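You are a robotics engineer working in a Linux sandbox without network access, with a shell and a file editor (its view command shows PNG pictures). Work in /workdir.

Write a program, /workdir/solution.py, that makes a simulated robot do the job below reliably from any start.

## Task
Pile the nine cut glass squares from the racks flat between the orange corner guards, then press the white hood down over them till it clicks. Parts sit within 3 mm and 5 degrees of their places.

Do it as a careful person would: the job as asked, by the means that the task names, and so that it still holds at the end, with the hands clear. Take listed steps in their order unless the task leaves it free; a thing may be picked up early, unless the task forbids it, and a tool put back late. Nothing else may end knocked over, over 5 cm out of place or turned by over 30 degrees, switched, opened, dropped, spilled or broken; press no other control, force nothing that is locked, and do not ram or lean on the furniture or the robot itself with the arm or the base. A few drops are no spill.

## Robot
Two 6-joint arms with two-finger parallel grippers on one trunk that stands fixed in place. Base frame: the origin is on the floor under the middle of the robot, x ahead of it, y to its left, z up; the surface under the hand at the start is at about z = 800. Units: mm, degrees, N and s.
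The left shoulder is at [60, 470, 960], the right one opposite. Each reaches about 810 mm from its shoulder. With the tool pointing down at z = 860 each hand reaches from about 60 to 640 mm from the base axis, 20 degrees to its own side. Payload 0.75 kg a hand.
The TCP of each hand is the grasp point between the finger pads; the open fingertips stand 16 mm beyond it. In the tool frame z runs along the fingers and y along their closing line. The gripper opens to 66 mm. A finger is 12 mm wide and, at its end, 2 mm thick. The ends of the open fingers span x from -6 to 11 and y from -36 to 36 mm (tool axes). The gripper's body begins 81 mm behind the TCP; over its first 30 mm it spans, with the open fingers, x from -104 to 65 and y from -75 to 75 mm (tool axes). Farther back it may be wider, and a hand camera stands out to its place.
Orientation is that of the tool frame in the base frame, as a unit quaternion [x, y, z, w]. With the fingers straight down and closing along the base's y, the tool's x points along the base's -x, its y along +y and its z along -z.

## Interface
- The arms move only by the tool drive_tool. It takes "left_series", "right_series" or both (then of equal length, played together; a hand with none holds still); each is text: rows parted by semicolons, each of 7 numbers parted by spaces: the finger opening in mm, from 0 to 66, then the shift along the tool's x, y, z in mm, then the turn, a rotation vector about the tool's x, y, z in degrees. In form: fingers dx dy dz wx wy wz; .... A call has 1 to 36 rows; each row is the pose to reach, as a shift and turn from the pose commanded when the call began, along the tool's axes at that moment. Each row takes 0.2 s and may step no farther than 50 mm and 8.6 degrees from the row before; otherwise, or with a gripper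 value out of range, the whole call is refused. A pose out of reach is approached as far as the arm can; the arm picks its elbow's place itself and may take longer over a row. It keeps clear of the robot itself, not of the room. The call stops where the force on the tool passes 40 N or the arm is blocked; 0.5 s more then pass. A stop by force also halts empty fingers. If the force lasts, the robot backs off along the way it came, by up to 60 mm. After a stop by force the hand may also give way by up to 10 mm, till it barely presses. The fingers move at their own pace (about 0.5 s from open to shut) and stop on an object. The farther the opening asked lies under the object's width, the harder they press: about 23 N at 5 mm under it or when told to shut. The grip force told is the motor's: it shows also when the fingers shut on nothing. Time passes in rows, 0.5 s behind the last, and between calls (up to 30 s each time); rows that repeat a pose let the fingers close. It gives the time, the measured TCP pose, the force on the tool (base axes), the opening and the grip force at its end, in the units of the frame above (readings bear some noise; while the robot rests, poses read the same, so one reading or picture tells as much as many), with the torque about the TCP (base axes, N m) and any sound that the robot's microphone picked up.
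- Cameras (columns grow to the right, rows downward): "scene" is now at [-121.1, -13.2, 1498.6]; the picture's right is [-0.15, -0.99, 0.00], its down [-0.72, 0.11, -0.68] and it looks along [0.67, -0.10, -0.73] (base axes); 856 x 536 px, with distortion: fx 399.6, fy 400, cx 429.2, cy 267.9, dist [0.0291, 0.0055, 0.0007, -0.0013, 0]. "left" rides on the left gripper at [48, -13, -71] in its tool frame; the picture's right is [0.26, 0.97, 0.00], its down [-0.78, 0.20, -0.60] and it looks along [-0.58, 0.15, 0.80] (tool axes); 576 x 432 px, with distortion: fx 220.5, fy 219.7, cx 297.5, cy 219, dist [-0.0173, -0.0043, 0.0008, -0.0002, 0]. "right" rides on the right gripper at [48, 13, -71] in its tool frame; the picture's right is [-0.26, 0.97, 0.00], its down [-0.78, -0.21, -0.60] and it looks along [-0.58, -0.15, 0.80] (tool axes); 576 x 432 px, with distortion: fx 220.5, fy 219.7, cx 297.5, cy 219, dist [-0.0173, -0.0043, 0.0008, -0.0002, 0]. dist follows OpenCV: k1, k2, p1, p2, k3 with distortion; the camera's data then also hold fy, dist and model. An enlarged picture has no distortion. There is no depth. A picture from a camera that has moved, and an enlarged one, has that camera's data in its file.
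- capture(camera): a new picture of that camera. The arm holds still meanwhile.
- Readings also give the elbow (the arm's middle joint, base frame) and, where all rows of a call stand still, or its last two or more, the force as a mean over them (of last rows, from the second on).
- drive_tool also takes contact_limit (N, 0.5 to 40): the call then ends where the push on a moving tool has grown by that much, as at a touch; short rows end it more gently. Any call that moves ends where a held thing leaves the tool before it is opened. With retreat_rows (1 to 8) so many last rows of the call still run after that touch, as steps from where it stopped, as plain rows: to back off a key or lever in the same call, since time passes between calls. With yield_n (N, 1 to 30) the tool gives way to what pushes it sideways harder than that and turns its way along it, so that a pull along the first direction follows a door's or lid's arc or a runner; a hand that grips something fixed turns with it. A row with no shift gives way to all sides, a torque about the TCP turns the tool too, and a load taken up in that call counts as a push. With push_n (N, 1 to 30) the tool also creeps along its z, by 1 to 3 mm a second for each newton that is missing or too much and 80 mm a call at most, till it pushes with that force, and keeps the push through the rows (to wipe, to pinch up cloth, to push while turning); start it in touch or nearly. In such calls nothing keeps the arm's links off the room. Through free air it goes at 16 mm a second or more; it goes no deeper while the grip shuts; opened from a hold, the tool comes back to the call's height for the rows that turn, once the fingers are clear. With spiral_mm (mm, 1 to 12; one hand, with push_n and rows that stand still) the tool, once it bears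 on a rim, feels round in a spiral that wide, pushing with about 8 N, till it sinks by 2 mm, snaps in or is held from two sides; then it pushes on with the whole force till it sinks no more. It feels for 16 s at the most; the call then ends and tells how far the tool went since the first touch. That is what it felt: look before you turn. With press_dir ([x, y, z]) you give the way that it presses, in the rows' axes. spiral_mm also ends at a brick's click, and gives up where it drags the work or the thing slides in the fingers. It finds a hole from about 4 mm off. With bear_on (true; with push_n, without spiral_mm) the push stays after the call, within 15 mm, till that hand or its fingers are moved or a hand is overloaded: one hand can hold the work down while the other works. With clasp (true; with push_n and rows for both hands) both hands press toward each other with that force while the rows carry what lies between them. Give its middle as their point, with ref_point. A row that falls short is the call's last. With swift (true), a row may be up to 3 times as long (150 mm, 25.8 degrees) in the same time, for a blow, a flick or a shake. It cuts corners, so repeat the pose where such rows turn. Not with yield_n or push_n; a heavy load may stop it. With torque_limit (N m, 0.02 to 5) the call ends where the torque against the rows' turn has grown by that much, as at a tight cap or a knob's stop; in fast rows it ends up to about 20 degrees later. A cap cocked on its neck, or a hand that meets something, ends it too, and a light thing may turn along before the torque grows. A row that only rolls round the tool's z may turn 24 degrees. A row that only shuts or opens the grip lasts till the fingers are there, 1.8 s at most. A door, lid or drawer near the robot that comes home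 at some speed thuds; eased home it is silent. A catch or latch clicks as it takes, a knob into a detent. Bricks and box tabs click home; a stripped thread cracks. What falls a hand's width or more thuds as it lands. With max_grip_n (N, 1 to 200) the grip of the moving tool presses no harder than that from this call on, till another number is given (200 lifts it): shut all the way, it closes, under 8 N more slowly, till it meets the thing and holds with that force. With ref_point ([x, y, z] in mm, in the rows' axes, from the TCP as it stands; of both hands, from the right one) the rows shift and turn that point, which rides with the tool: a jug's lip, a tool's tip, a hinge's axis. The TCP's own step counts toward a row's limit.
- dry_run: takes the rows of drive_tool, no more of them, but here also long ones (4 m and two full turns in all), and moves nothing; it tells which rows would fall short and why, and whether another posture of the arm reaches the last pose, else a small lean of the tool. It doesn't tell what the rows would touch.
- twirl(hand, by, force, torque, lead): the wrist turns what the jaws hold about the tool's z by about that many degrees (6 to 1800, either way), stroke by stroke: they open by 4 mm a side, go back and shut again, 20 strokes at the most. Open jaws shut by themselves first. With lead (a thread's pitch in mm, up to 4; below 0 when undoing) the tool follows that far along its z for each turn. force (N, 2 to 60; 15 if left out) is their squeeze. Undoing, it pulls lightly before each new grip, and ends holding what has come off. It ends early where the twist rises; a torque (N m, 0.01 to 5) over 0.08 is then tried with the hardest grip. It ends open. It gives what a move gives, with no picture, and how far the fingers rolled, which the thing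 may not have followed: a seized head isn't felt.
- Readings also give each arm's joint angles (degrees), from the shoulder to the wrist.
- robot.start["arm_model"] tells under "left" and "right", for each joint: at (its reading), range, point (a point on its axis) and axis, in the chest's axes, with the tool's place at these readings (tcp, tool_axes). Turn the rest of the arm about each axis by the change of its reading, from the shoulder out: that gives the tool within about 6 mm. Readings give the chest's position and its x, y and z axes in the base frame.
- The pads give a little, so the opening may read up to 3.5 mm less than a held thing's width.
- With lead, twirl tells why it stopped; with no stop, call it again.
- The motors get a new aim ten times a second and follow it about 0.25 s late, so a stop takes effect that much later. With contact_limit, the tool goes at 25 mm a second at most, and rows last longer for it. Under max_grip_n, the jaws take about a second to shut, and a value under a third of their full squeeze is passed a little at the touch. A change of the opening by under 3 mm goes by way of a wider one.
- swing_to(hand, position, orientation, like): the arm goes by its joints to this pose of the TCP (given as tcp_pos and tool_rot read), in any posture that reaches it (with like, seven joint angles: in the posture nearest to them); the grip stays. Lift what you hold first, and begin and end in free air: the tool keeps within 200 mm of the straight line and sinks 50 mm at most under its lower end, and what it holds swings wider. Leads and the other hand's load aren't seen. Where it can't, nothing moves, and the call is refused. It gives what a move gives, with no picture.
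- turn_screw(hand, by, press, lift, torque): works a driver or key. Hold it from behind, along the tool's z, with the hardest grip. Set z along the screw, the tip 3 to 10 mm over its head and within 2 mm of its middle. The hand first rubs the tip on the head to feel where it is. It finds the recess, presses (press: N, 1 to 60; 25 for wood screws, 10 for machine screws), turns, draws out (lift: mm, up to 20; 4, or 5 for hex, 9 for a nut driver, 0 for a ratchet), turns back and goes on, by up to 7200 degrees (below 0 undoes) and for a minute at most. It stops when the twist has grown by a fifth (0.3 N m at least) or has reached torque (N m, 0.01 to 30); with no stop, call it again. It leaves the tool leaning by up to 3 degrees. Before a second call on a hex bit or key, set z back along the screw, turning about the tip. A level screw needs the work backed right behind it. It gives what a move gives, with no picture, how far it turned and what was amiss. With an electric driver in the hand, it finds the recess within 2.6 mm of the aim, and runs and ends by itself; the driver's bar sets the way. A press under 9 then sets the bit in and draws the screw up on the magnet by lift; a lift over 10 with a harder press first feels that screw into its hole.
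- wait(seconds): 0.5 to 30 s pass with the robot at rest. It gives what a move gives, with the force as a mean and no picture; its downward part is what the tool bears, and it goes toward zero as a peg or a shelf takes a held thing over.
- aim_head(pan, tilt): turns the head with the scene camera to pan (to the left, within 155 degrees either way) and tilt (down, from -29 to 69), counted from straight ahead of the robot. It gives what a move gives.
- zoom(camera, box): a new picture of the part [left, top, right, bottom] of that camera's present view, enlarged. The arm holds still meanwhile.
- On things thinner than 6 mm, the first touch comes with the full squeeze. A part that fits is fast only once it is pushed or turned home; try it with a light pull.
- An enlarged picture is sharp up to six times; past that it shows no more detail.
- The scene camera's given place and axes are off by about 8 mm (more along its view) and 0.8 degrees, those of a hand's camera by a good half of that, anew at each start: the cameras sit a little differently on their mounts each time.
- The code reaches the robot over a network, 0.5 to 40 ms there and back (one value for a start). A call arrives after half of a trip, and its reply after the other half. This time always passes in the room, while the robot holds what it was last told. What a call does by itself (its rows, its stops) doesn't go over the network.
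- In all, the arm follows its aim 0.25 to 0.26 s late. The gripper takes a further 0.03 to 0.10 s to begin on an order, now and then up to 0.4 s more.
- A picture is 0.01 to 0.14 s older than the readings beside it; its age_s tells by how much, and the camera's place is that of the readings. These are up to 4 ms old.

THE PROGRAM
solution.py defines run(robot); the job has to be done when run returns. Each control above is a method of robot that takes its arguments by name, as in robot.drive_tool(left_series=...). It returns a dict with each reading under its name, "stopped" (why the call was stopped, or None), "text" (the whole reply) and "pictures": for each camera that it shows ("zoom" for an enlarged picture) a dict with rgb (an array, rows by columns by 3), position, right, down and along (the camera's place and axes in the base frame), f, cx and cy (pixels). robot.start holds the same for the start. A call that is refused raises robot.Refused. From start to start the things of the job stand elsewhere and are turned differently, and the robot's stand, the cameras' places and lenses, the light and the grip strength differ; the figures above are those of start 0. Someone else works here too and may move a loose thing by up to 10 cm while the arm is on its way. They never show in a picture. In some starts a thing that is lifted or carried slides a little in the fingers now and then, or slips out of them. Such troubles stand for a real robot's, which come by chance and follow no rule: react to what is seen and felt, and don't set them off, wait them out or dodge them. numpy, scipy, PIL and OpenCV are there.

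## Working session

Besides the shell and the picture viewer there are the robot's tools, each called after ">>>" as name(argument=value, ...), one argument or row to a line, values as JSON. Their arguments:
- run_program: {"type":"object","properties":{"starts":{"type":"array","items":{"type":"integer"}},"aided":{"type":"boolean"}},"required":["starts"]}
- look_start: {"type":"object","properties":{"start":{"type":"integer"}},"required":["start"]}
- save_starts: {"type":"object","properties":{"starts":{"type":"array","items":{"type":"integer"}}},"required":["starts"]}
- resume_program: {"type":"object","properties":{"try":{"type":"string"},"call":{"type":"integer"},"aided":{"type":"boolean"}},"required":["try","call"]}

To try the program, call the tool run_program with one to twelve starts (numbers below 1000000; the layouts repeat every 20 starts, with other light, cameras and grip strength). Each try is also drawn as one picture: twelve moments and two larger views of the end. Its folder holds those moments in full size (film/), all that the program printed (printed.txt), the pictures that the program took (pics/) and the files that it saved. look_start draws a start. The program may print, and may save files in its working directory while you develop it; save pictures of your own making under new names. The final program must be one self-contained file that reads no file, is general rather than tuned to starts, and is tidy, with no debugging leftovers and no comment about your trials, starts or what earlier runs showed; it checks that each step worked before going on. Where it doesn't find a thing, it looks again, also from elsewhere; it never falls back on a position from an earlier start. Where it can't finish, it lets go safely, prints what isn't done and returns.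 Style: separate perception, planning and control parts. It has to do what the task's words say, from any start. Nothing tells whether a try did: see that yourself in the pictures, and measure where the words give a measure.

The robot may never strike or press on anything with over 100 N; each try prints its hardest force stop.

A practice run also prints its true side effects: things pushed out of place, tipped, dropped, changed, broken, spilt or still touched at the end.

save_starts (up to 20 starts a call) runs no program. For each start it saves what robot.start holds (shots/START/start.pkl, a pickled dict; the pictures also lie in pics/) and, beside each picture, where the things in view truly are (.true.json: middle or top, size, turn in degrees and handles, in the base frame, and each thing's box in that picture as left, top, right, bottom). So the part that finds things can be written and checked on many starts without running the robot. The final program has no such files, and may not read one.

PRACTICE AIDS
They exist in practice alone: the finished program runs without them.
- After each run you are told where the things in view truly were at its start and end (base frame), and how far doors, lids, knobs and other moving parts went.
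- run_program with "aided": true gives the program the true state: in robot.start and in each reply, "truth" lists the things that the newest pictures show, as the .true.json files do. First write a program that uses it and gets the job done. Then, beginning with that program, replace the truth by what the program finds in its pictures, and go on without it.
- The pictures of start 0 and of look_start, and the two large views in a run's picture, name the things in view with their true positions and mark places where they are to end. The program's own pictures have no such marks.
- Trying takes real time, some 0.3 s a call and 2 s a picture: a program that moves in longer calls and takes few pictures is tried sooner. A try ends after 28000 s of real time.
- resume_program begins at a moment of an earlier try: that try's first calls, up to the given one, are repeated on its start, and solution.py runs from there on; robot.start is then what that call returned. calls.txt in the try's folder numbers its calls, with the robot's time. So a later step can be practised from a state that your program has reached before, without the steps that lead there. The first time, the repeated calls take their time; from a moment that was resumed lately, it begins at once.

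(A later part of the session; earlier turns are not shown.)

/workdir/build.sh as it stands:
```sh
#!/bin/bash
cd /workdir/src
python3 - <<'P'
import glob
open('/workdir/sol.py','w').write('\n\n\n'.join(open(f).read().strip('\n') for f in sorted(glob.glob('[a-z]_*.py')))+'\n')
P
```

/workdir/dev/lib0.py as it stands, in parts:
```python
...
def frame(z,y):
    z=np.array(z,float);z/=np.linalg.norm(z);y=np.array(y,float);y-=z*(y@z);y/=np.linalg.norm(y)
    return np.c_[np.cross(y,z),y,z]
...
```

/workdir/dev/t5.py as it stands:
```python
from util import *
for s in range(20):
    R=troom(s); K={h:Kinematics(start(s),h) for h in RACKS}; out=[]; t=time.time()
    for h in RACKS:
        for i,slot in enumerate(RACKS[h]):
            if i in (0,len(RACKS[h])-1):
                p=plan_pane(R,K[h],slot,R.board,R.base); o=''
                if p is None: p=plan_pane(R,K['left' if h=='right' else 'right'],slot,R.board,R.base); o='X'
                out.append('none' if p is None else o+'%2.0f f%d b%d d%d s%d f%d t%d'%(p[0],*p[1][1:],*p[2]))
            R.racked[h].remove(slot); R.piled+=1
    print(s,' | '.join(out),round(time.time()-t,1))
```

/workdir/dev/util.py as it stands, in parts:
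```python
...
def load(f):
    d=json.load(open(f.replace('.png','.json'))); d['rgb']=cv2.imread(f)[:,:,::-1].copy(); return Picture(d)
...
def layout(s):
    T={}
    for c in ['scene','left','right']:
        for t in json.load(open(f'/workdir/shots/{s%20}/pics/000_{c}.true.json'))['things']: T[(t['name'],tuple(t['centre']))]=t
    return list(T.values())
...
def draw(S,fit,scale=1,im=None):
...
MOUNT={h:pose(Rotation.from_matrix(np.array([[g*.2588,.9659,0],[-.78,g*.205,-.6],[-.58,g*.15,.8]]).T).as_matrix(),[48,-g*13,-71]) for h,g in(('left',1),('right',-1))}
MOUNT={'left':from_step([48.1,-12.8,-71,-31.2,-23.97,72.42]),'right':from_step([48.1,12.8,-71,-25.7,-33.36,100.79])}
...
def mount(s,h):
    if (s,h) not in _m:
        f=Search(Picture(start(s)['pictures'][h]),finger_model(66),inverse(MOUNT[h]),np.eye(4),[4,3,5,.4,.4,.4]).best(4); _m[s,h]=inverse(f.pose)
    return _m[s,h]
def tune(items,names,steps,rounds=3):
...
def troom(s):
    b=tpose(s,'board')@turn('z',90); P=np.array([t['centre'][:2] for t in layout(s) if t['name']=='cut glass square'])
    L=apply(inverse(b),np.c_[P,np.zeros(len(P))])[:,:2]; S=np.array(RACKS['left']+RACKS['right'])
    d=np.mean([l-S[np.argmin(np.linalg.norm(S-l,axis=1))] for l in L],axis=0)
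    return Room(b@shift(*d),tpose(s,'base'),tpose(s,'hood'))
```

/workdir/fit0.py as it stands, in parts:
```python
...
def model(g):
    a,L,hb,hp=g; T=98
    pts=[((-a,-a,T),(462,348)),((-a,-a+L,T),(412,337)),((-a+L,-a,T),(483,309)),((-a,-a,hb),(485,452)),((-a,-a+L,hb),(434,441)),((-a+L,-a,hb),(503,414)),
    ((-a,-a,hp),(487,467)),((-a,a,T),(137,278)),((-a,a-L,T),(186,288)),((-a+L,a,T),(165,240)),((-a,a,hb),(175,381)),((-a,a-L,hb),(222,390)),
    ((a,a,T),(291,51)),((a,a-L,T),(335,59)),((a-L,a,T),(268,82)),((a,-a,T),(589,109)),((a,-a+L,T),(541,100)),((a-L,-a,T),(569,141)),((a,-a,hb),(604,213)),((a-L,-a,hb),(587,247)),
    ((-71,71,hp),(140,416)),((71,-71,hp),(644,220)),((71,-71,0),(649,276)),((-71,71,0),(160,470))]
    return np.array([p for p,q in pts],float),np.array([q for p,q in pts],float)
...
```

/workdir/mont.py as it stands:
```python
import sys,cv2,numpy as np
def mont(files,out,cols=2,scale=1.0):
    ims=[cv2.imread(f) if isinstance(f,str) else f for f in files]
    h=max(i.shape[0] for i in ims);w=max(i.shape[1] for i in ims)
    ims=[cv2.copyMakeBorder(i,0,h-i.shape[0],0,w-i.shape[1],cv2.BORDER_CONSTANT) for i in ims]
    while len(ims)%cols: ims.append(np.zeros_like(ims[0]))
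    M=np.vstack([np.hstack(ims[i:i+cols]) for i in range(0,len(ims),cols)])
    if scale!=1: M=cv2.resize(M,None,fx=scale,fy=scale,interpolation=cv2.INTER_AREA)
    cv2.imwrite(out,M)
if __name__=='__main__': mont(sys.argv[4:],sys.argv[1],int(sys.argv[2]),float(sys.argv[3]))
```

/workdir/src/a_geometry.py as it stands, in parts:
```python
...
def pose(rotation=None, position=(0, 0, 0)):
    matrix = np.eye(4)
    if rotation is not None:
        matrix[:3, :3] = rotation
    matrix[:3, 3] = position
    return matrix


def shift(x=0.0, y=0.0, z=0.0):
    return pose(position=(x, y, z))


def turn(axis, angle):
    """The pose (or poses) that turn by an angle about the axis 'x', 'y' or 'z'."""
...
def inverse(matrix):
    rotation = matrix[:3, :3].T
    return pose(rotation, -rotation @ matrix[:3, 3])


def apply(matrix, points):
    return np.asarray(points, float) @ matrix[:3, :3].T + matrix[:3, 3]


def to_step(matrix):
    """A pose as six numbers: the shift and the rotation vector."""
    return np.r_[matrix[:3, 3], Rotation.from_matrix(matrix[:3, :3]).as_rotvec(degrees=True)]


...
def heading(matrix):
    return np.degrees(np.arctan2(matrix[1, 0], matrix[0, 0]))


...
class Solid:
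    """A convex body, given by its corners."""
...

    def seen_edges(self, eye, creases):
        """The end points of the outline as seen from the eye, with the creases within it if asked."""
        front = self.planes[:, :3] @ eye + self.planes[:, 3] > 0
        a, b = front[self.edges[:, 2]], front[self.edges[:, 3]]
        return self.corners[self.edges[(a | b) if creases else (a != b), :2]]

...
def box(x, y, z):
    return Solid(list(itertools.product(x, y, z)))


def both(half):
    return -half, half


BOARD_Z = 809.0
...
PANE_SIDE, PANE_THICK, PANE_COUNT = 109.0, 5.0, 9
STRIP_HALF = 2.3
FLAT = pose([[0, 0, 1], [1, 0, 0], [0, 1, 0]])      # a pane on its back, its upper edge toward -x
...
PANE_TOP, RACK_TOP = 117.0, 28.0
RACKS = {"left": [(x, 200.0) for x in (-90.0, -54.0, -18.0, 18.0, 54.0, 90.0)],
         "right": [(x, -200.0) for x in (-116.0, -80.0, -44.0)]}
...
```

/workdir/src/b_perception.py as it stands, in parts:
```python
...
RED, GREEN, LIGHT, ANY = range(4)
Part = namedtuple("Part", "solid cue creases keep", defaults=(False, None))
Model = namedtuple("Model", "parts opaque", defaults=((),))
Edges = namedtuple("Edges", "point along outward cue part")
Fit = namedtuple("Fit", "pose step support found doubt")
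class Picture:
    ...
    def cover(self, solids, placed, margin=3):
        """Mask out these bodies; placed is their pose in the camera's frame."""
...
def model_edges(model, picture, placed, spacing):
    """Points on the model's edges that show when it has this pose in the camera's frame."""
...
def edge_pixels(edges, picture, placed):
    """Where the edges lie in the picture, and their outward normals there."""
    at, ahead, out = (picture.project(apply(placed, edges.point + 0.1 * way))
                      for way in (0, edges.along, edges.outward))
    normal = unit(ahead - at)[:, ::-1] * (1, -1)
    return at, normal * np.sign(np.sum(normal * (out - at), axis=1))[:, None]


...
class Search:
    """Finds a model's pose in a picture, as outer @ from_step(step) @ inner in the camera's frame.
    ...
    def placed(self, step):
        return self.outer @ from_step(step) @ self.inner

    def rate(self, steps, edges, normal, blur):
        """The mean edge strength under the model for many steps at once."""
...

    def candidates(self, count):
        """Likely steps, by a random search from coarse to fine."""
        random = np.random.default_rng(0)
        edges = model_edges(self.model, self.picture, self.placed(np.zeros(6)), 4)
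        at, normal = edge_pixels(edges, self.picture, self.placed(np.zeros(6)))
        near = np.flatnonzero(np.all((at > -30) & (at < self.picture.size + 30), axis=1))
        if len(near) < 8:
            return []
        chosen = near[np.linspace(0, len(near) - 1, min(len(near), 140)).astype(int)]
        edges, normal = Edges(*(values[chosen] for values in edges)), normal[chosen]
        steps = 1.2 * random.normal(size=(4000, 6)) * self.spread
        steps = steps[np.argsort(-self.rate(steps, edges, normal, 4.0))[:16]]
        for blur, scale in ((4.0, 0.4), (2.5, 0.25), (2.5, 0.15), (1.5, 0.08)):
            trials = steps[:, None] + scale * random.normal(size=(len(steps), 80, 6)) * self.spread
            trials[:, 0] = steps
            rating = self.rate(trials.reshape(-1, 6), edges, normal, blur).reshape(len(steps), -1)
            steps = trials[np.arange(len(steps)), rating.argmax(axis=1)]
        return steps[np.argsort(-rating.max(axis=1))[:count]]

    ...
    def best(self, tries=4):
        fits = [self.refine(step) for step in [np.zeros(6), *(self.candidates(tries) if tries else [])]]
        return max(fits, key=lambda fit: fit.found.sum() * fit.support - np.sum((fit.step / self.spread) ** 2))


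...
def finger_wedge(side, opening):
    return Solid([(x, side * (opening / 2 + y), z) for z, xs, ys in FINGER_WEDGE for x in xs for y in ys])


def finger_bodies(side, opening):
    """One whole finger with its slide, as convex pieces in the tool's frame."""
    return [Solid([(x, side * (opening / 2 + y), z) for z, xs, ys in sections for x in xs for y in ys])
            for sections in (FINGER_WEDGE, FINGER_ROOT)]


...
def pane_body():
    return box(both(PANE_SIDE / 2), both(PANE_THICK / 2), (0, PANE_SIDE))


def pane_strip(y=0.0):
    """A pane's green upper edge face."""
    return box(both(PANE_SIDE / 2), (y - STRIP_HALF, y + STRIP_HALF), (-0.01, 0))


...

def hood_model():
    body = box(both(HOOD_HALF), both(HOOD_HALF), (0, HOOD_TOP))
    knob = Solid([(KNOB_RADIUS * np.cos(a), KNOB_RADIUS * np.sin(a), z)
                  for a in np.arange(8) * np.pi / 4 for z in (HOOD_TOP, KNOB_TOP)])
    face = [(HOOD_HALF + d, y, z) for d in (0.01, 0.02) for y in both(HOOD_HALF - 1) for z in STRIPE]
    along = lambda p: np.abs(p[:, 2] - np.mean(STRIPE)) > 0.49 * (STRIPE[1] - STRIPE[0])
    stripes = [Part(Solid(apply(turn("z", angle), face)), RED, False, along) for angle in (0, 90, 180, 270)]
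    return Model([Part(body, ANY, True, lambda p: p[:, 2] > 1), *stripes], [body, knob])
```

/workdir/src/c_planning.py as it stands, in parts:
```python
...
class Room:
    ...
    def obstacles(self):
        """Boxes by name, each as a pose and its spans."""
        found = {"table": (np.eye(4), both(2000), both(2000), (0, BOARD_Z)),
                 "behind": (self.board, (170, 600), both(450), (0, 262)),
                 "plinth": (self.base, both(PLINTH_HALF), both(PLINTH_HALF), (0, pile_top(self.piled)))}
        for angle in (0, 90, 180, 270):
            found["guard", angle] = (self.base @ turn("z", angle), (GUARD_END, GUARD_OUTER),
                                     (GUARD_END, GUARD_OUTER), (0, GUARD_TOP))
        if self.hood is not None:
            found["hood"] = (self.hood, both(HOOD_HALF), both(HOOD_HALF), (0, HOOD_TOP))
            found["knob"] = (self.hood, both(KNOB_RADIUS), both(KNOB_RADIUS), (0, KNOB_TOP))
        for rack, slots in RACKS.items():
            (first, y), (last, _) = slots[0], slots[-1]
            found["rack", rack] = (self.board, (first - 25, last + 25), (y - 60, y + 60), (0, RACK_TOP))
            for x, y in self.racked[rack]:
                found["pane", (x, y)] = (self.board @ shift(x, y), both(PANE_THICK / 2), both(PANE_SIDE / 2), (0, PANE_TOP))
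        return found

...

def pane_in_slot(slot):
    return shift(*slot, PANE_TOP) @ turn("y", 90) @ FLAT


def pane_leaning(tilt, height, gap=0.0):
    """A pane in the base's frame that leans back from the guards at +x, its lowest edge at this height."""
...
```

```bash
cd /workdir; python3 - <<'P'
s=open('src/c_planning.py').read()
s=s.replace('''                 "behind": (self.board, (170, 600), both(450), (0, 262)),
''','''                 "stock": (self.board, (172, 400), (150, 400), (0, 172)),
                 "leaflet": (self.board @ shift(178) @ turn("y", 22), (0, 200), (-320, 220), (0, 290)),
''')
open('src/c_planning.py','w').write(s)
P
./build.sh; cd dev; python3 t5.py; python3 - <<'P'
from util import *
for s in range(20):
    b=troom(s).board
    print(s,[(t['name'][:7],apply(inverse(b),t['centre']).round().tolist()[:2]) for t in layout(s) if t['name'] in('leaflet','top square of the stack')],end=' ')
mont([cv2.imread(f'/workdir/shots/{s}/pics/000_scene.png')[100:400,200:680] for s in (18,9,19,12)],'/workdir/pics/m.png',2,1.5)
P
```

```text
0  4 f0 b0 d0 s180 f0 t52 |  9 f0 b-15 d70 s180 f0 t60 |  2 f180 b0 d0 s270 f180 t60 |  2 f180 b0 d0 s270 f180 t60 6.4
1  1 f0 b0 d0 s180 f0 t60 | 21 f0 b-15 d70 s180 f0 t66 | 15 f0 b0 d0 s270 f0 t45 | 21 f0 b15 d0 s270 f180 t45 6.0
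2 14 f0 b0 d0 s0 f0 t45 | 40 f0 b-30 d70 s0 f0 t52 |  2 f180 b0 d0 s90 f180 t60 |  1 f180 b0 d0 s90 f180 t60 6.1
3  2 f0 b0 d0 s90 f0 t60 |  1 f0 b0 d0 s90 f0 t60 | 18 f0 b15 d0 s180 f180 t45 | 14 f180 b0 d70 s180 f180 t45 6.2
4 23 f0 b-15 d0 s180 f180 t45 | 14 f0 b-15 d70 s180 f0 t52 |  1 f180 b0 d0 s270 f180 t60 |  1 f180 b0 d0 s270 f180 t60 5.6
5 13 f0 b0 d0 s90 f0 t52 | 17 f0 b-15 d70 s0 f0 t60 | 32 f180 b-15 d0 s90 f180 t45 | 33 f180 b-30 d0 s90 f180 t45 4.6
6  9 f0 b0 d0 s270 f0 t60 |  6 f0 b0 d70 s270 f0 t52 |  1 f180 b0 d0 s0 f180 t60 |  1 f180 b0 d0 s0 f180 t60 6.7
7 12 f0 b15 d0 s90 f0 t60 |  9 f0 b-15 d70 s90 f0 t60 |  1 f180 b0 d0 s180 f180 t60 |  1 f180 b0 d0 s180 f180 t60 7.2
8  1 f0 b0 d0 s270 f0 t60 |  9 f0 b-15 d70 s270 f0 t60 |  4 f180 b0 d0 s270 f180 t52 |  3 f180 b0 d0 s0 f180 t66 6.4
9  6 f0 b0 d0 s0 f0 t45 | 27 f0 b-15 d70 s0 f0 t60 | X29 f0 b-30 d70 s0 f0 t72 | X37 f180 b45 d70 s180 f0 t72 5.9
10  3 f0 b0 d0 s270 f0 t52 | 26 f0 b-15 d70 s270 f0 t60 |  2 f180 b0 d0 s0 f180 t60 |  2 f180 b0 d0 s0 f180 t60 5.8
11  1 f0 b0 d0 s90 f0 t60 |  1 f0 b0 d0 s90 f0 t60 |  6 f180 b0 d0 s180 f180 t52 |  4 f180 b0 d0 s180 f180 t52 7.5
12  1 f0 b0 d0 s180 f0 t60 | 10 f0 b-15 d70 s180 f0 t60 | X35 f0 b-30 d70 s270 f0 t66 | X33 f0 b-45 d70 s180 f0 t66 6.1
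13  1 f0 b0 d0 s90 f0 t60 |  1 f0 b0 d0 s90 f0 t60 |  5 f180 b0 d0 s180 f180 t60 |  5 f180 b0 d0 s180 f180 t60 6.8
14  2 f0 b0 d0 s180 f0 t60 |  7 f0 b0 d70 s180 f0 t60 |  1 f180 b0 d0 s270 f180 t60 |  1 f180 b0 d0 s270 f180 t60 6.2
15  1 f0 b0 d0 s0 f0 t60 |  1 f0 b0 d0 s0 f0 t60 |  8 f180 b0 d0 s90 f180 t60 |  4 f180 b0 d0 s90 f180 t52 7.7
16  3 f0 b0 d0 s0 f0 t52 |  6 f0 b0 d70 s0 f0 t52 | 10 f180 b15 d0 s90 f180 t52 | 10 f180 b15 d0 s90 f180 t52 5.4
17  5 f180 b0 d0 s90 f180 t60 |  3 f0 b0 d70 s90 f0 t60 |  1 f180 b0 d0 s180 f180 t60 |  1 f180 b0 d0 s180 f180 t60 6.7
18 none | 60 f0 b-30 d70 s0 f0 t52 | 12 f180 b-15 d0 s0 f180 t45 | 11 f180 b-15 d0 s0 f180 t45 4.2
19 30 f0 b-15 d0 s0 f0 t45 | 15 f0 b-15 d70 s270 f0 t45 |  1 f180 b0 d0 s0 f180 t60 |  1 f180 b0 d0 s0 f180 t60 5.3
0 [('top squ', [242.0, 273.0])] 1 [('leaflet', [277.0, -51.0])] 2 [('leaflet', [281.0, -57.0])] 3 [('top squ', [236.0, 241.0])] 4 [('top squ', [247.0, 249.0])] 5 [] 6 [('top squ', [252.0, 281.0])] 7 [('top squ', [226.0, 294.0])] 8 [('top squ', [230.0, 284.0])] 9 [('top squ', [228.0, 237.0])] 10 [('leaflet', [295.0, -38.0])] 11 [('top squ', [246.0, 253.0])] 12 [('top squ', [254.0, 240.0])] 13 [('top squ', [251.0, 268.0])] 14 [('top squ', [238.0, 274.0])] 15 [('top squ', [255.0, 268.0])] 16 [('top squ', [250.0, 286.0])] 17 [('top squ', [261.0, 272.0])] 18 [] 19 [('top squ', [254.0, 253.0])] 
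```

View /workdir/pics/m.png

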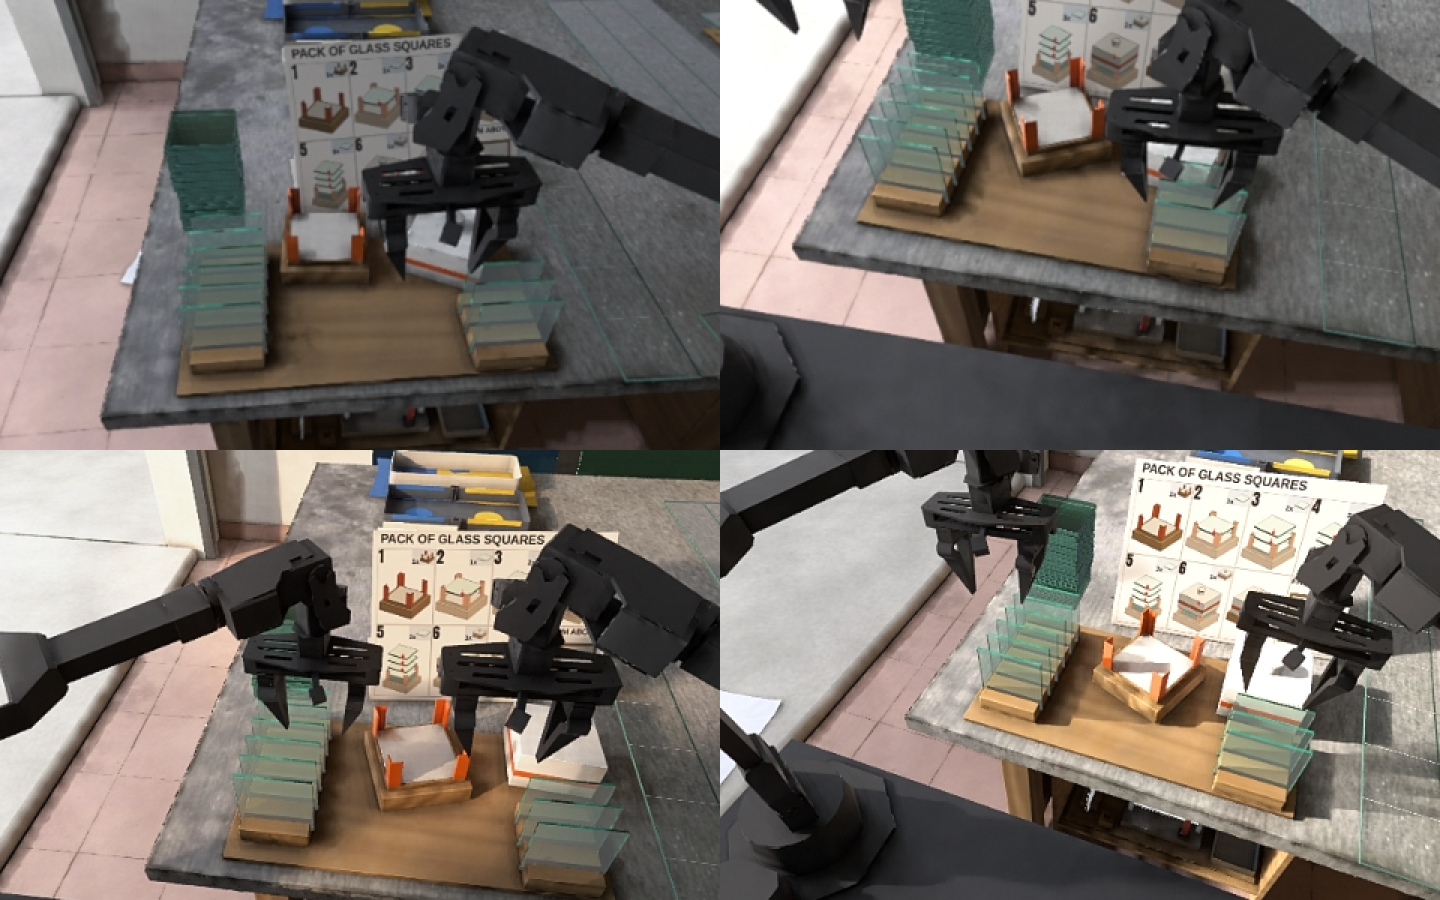

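```bash
cd /workdir; python3 - <<'P'
s=open('src/b_perception.py').read()
old=s[s.index('    def candidates(self, count):'):s.index('        for blur, scale in ((4.0, 0.4)')]
new='''    def sample(self):
        """A few of the model's edge points, and their normals in the picture."""
        edges = model_edges(self.model, self.picture, self.placed(np.zeros(6)), 4)
        at, normal = edge_pixels(edges, self.picture, self.placed(np.zeros(6)))
        near = np.flatnonzero(np.all((at > -60) & (at < self.picture.size + 60), axis=1))
        chosen = near[np.linspace(0, len(near) - 1, min(len(near), 140)).astype(int)]
        return Edges(*(values[chosen] for values in edges)), normal[chosen]

    def candidates(self, count):
        """Likely steps, by a random search from coarse to fine."""
        edges, normal = self.sample()
        if len(normal) < 8:
            return []
        random = np.random.default_rng(0)
        steps = 1.2 * random.normal(size=(1500 * count, 6)) * self.spread
        steps = steps[np.argsort(-self.rate(steps, edges, normal, 4.0))[:4 * count]]
'''
s=s.replace(old,new)
old=s[s.index('def pane_strip'):s.index('def hood_model')]
new='''def pane_strip(placed):
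    """A pane's green upper edge face."""
    return box(both(PANE_SIDE / 2), both(STRIP_HALF), (-0.01, 0)).moved(placed)


def pane_in_slot(slot):
    return shift(*slot, PANE_TOP) @ turn("y", 90) @ FLAT


def held_pane_model(held, opening):
    """A pane that lies at about this pose between the fingers."""
    fingers = [finger_wedge(side, opening).moved(inverse(held)) for side in (-1, 1)]
    return Model([Part(pane_strip(np.eye(4)), GREEN), Part(pane_body(), ANY, False, lambda p: p[:, 2] > 1)], fingers)


def rack_model(slots):
    """The upper edges of the panes in these slots, in the board's frame."""
    return Model([Part(pane_strip(pane_in_slot(slot)), GREEN) for slot in slots])


'''
s=s.replace(old,new)
s+='''


# ---- Finding the things ------------------------------------------------------

def locate(picture, model, expected, spread, tries=3):
    """The fit of a model near its expected pose; spread is about the model's middle, along its axes."""
    middle = shift(*np.mean([part.solid.corners.mean(axis=0) for part in model.parts], axis=0))
    fit = Search(picture, model, inverse(picture.pose) @ expected @ middle, inverse(middle), spread).best(tries)
    return fit._replace(pose=picture.pose @ fit.pose)


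def scan(picture, model, centre, xs, ys, yaws, count=4):
    """The best fit of a model that stands on the board's level, at any of these offsets and turns from a pose."""
    steps = np.array([(x, y, 0, 0, 0, 0) for x in xs for y in ys], float)
    guesses = []
    for yaw in yaws:
        search = Search(picture, model, inverse(picture.pose) @ centre, turn("z", yaw), np.full(6, np.inf))
        rating = search.rate(steps, *search.sample(), 4.0)
        guesses += [(rating[k], *steps[k, :2], yaw) for k in np.argsort(-rating)[:20]]
    places, fits = [], []
    for _, x, y, yaw in sorted(guesses, reverse=True):
        if len(fits) < count and all(np.hypot(x - a, y - b) > 20 for a, b in places):
            places.append((x, y))
            fits.append(locate(picture, model, centre @ shift(x, y) @ turn("z", yaw), (6, 6, 5, 1, 1, 2), 1))
    return max(fits, key=lambda fit: fit.support)


def levelled(fit_pose, picture, middle):
    """The pose on the board's level that looks the same from the camera; middle is a point of the thing."""
    eye, seen = picture.pose[:3, 3], apply(fit_pose, middle)
    seen = eye + (seen - eye) * (BOARD_Z + middle[2] - eye[2]) / (seen[2] - eye[2])
    return shift(*seen) @ turn("z", heading(fit_pose)) @ shift(*-np.asarray(middle))
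'''
open('src/b_perception.py','w').write(s)
s=open('src/a_geometry.py').read()
s=s.replace('''    def seen_edges(''','''    def moved(self, placed):
        return Solid(apply(placed, self.corners))

    def seen_edges(''')
open('src/a_geometry.py','w').write(s)
s=open('src/c_planning.py').read()
s=s.replace('''def pane_in_slot(slot):
    return shift(*slot, PANE_TOP) @ turn("y", 90) @ FLAT


''','')
open('src/c_planning.py','w').write(s)
P
./build.sh
cat >> dev/util.py <<'P'
def over(p,model,placed,scale=1,im=None):
    S=Search(p,model,inverse(p.pose)@placed,np.eye(4),np.full(6,1e-3)); return draw(S,Fit(0,np.zeros(6),0,0,0),scale,im)
def hand(f,s,h,op,cover=True):
    p=load(f); M=mount(s,h); tool=p.pose@inverse(MOUNT[h]); p.pose=tool@M
    if cover:
        for side in(-1,1): p.cover(finger_bodies(side,op),inverse(M))
    return p,tool
P
cat > dev/t6.py <<'P'
from util import *
R='/workdir/runs/'; ims=[]
for f in ['006_start1/pics/014_left','007_start1/pics/020_left','007_start1/pics/028_left']:
    p,tool=hand(R+f+'.png',1,'left',4.5,False); held=shift(0,0,-4); m=held_pane_model(held,4.5)
    fit=locate(p,m,tool@held,[3,.5,3,.7,3,.7]); print(f,to_step(inverse(tool)@fit.pose),round(fit.support,2),fit.found,np.sqrt(np.diag(fit.doubt)))
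    ims.append(over(p,m,fit.pose,2)[:700,400:800])
p,tool=hand(R+'006_start1/pics/009_left.png',1,'left',24); m=rack_model(RACKS['left']); B=troom(1).board
fit=locate(p,m,B,[12,12,8,3,3,3],6); print(fit.step,fit.support,fit.found,np.sqrt(np.diag(fit.doubt)))
ims.append(over(p,m,fit.pose,2)[:700,500:1152])
cv2.imwrite('/workdir/pics/m.png',np.hstack(ims))
P
cd dev; python3 t6.py
```

```text
006_start1/pics/014_left [ 1.8  -0.46  0.56 -0.13  0.29  0.22] 0.58 [66 30] [0.2  0.18 1.1  0.13 0.44 0.15]
007_start1/pics/020_left [ 1.82 -0.41  0.14  0.03  0.39  0.32] 0.59 [66 32] [0.21 0.15 0.88 0.12 0.54 0.14]
007_start1/pics/028_left [ 1.68 -0.71 -1.66  0.    0.5   0.25] 0.61 [69 33] [0.3  0.29 2.08 0.17 0.45 0.15]
[-0.94  4.1  -4.05  1.29  1.81  1.72] 0.5609065155807366 [67 36 35 23 25 12] [0.1  0.2  0.16 0.28 0.14 0.12]
```

View /workdir/pics/m.png

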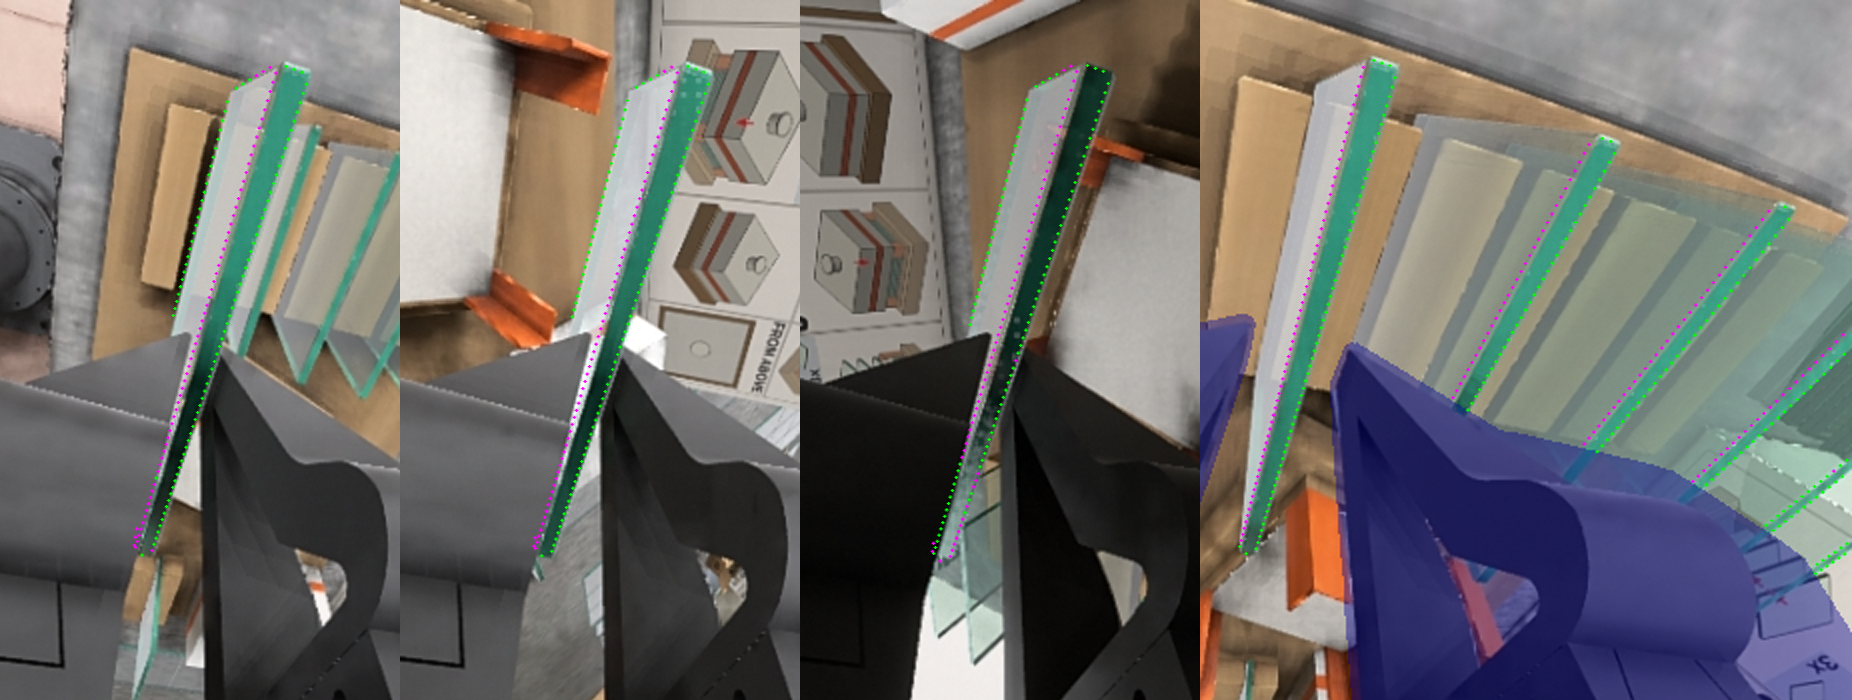

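```bash
cd /workdir; sed -i 's/^STRIP_HALF = 2.3/STRIP_HALF, STRIP_LONG = 1.7, 54.0      # half the size of an edge'"'"'s green face/' src/a_geometry.py; sed -i 's/return box(both(PANE_SIDE \/ 2), both(STRIP_HALF), (-0.01, 0))/return box(both(STRIP_LONG), both(STRIP_HALF), (-0.01, 0))/' src/b_perception.py; ./build.sh
cat > dev/t6.py <<'P'
from util import *
R='/workdir/runs/'; ims=[]; items=[]
for f in ['006_start1/pics/014_left','007_start1/pics/020_left','007_start1/pics/028_left','007_start1/pics/021_zoom','007_start1/pics/029_zoom']:
    p,tool=hand(R+f+'.png',1,'left',4.5,False); held=shift(0,0,0); mk=lambda: held_pane_model(held,4.5)
    S=Search(p,mk(),inverse(p.pose)@tool,held,[3,.5,3,.7,3,.7]); items.append([S,S.best(),mk])
for f,op in (('009',24),('011',4.5)):
    p,tool=hand(R+'006_start1/pics/%s_left.png'%f,1,'left',op); mk=lambda:rack_model(RACKS['left']); B=troom(1).board; c=shift(0,200,117)
    S=Search(p,mk(),inverse(p.pose)@B@c,inverse(c),[12,12,8,3,3,3]); items.append([S,S.best(6),mk])
tune(items,['STRIP_HALF','STRIP_LONG','PANE_THICK'],[.08,.15,.2],2)
for S,f,_ in items: print(f.step,f.found)
print(to_step(inverse(tool)@p.pose@items[-1][1].pose@pane_in_slot(RACKS['left'][0])))
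cv2.imwrite('/workdir/pics/m.png',np.hstack([draw(*items[0][:2],2)[:700,400:750],draw(*items[3][:2],2)[:700,400:1000],draw(*items[4][:2],2)[:700,250:650],draw(*items[5][:2],2)[:700,500:1152]]))
P
cd dev; python3 t6.py
```

```text
{'STRIP_HALF': 1.73, 'STRIP_LONG': 53.7, 'PANE_THICK': 4.87} 0.164 [0.98 0.97 0.91 0.96 0.96 1.   0.99]
{'STRIP_HALF': 1.73, 'STRIP_LONG': 53.82, 'PANE_THICK': 5.14} 0.161 [0.98 0.97 0.91 0.96 0.96 1.   0.99]
[ 1.09  0.07  0.13  0.08  1.02 -0.01] [122  35]
[ 1.02  0.15 -0.33  0.28  1.41  0.01] [123  33]
[ 2.7   0.53  1.05  0.54 -0.11  0.2 ] [93 32]
[ 1.35 -0.31 -4.55 -0.05  0.32  0.01] [170  66]
[ 2.43  0.15 -1.84  0.23  0.23  0.14] [173  64]
[-0.52  4.72 -3.88  1.13  2.    1.7 ] [127  68  69  49  26  11]
[ 0.48  5.11 -4.57  1.29  1.58  1.62] [67 71 69 55 38 29]
[ 2.57  0.73  0.55  1.34  1.03 -1.04]
```

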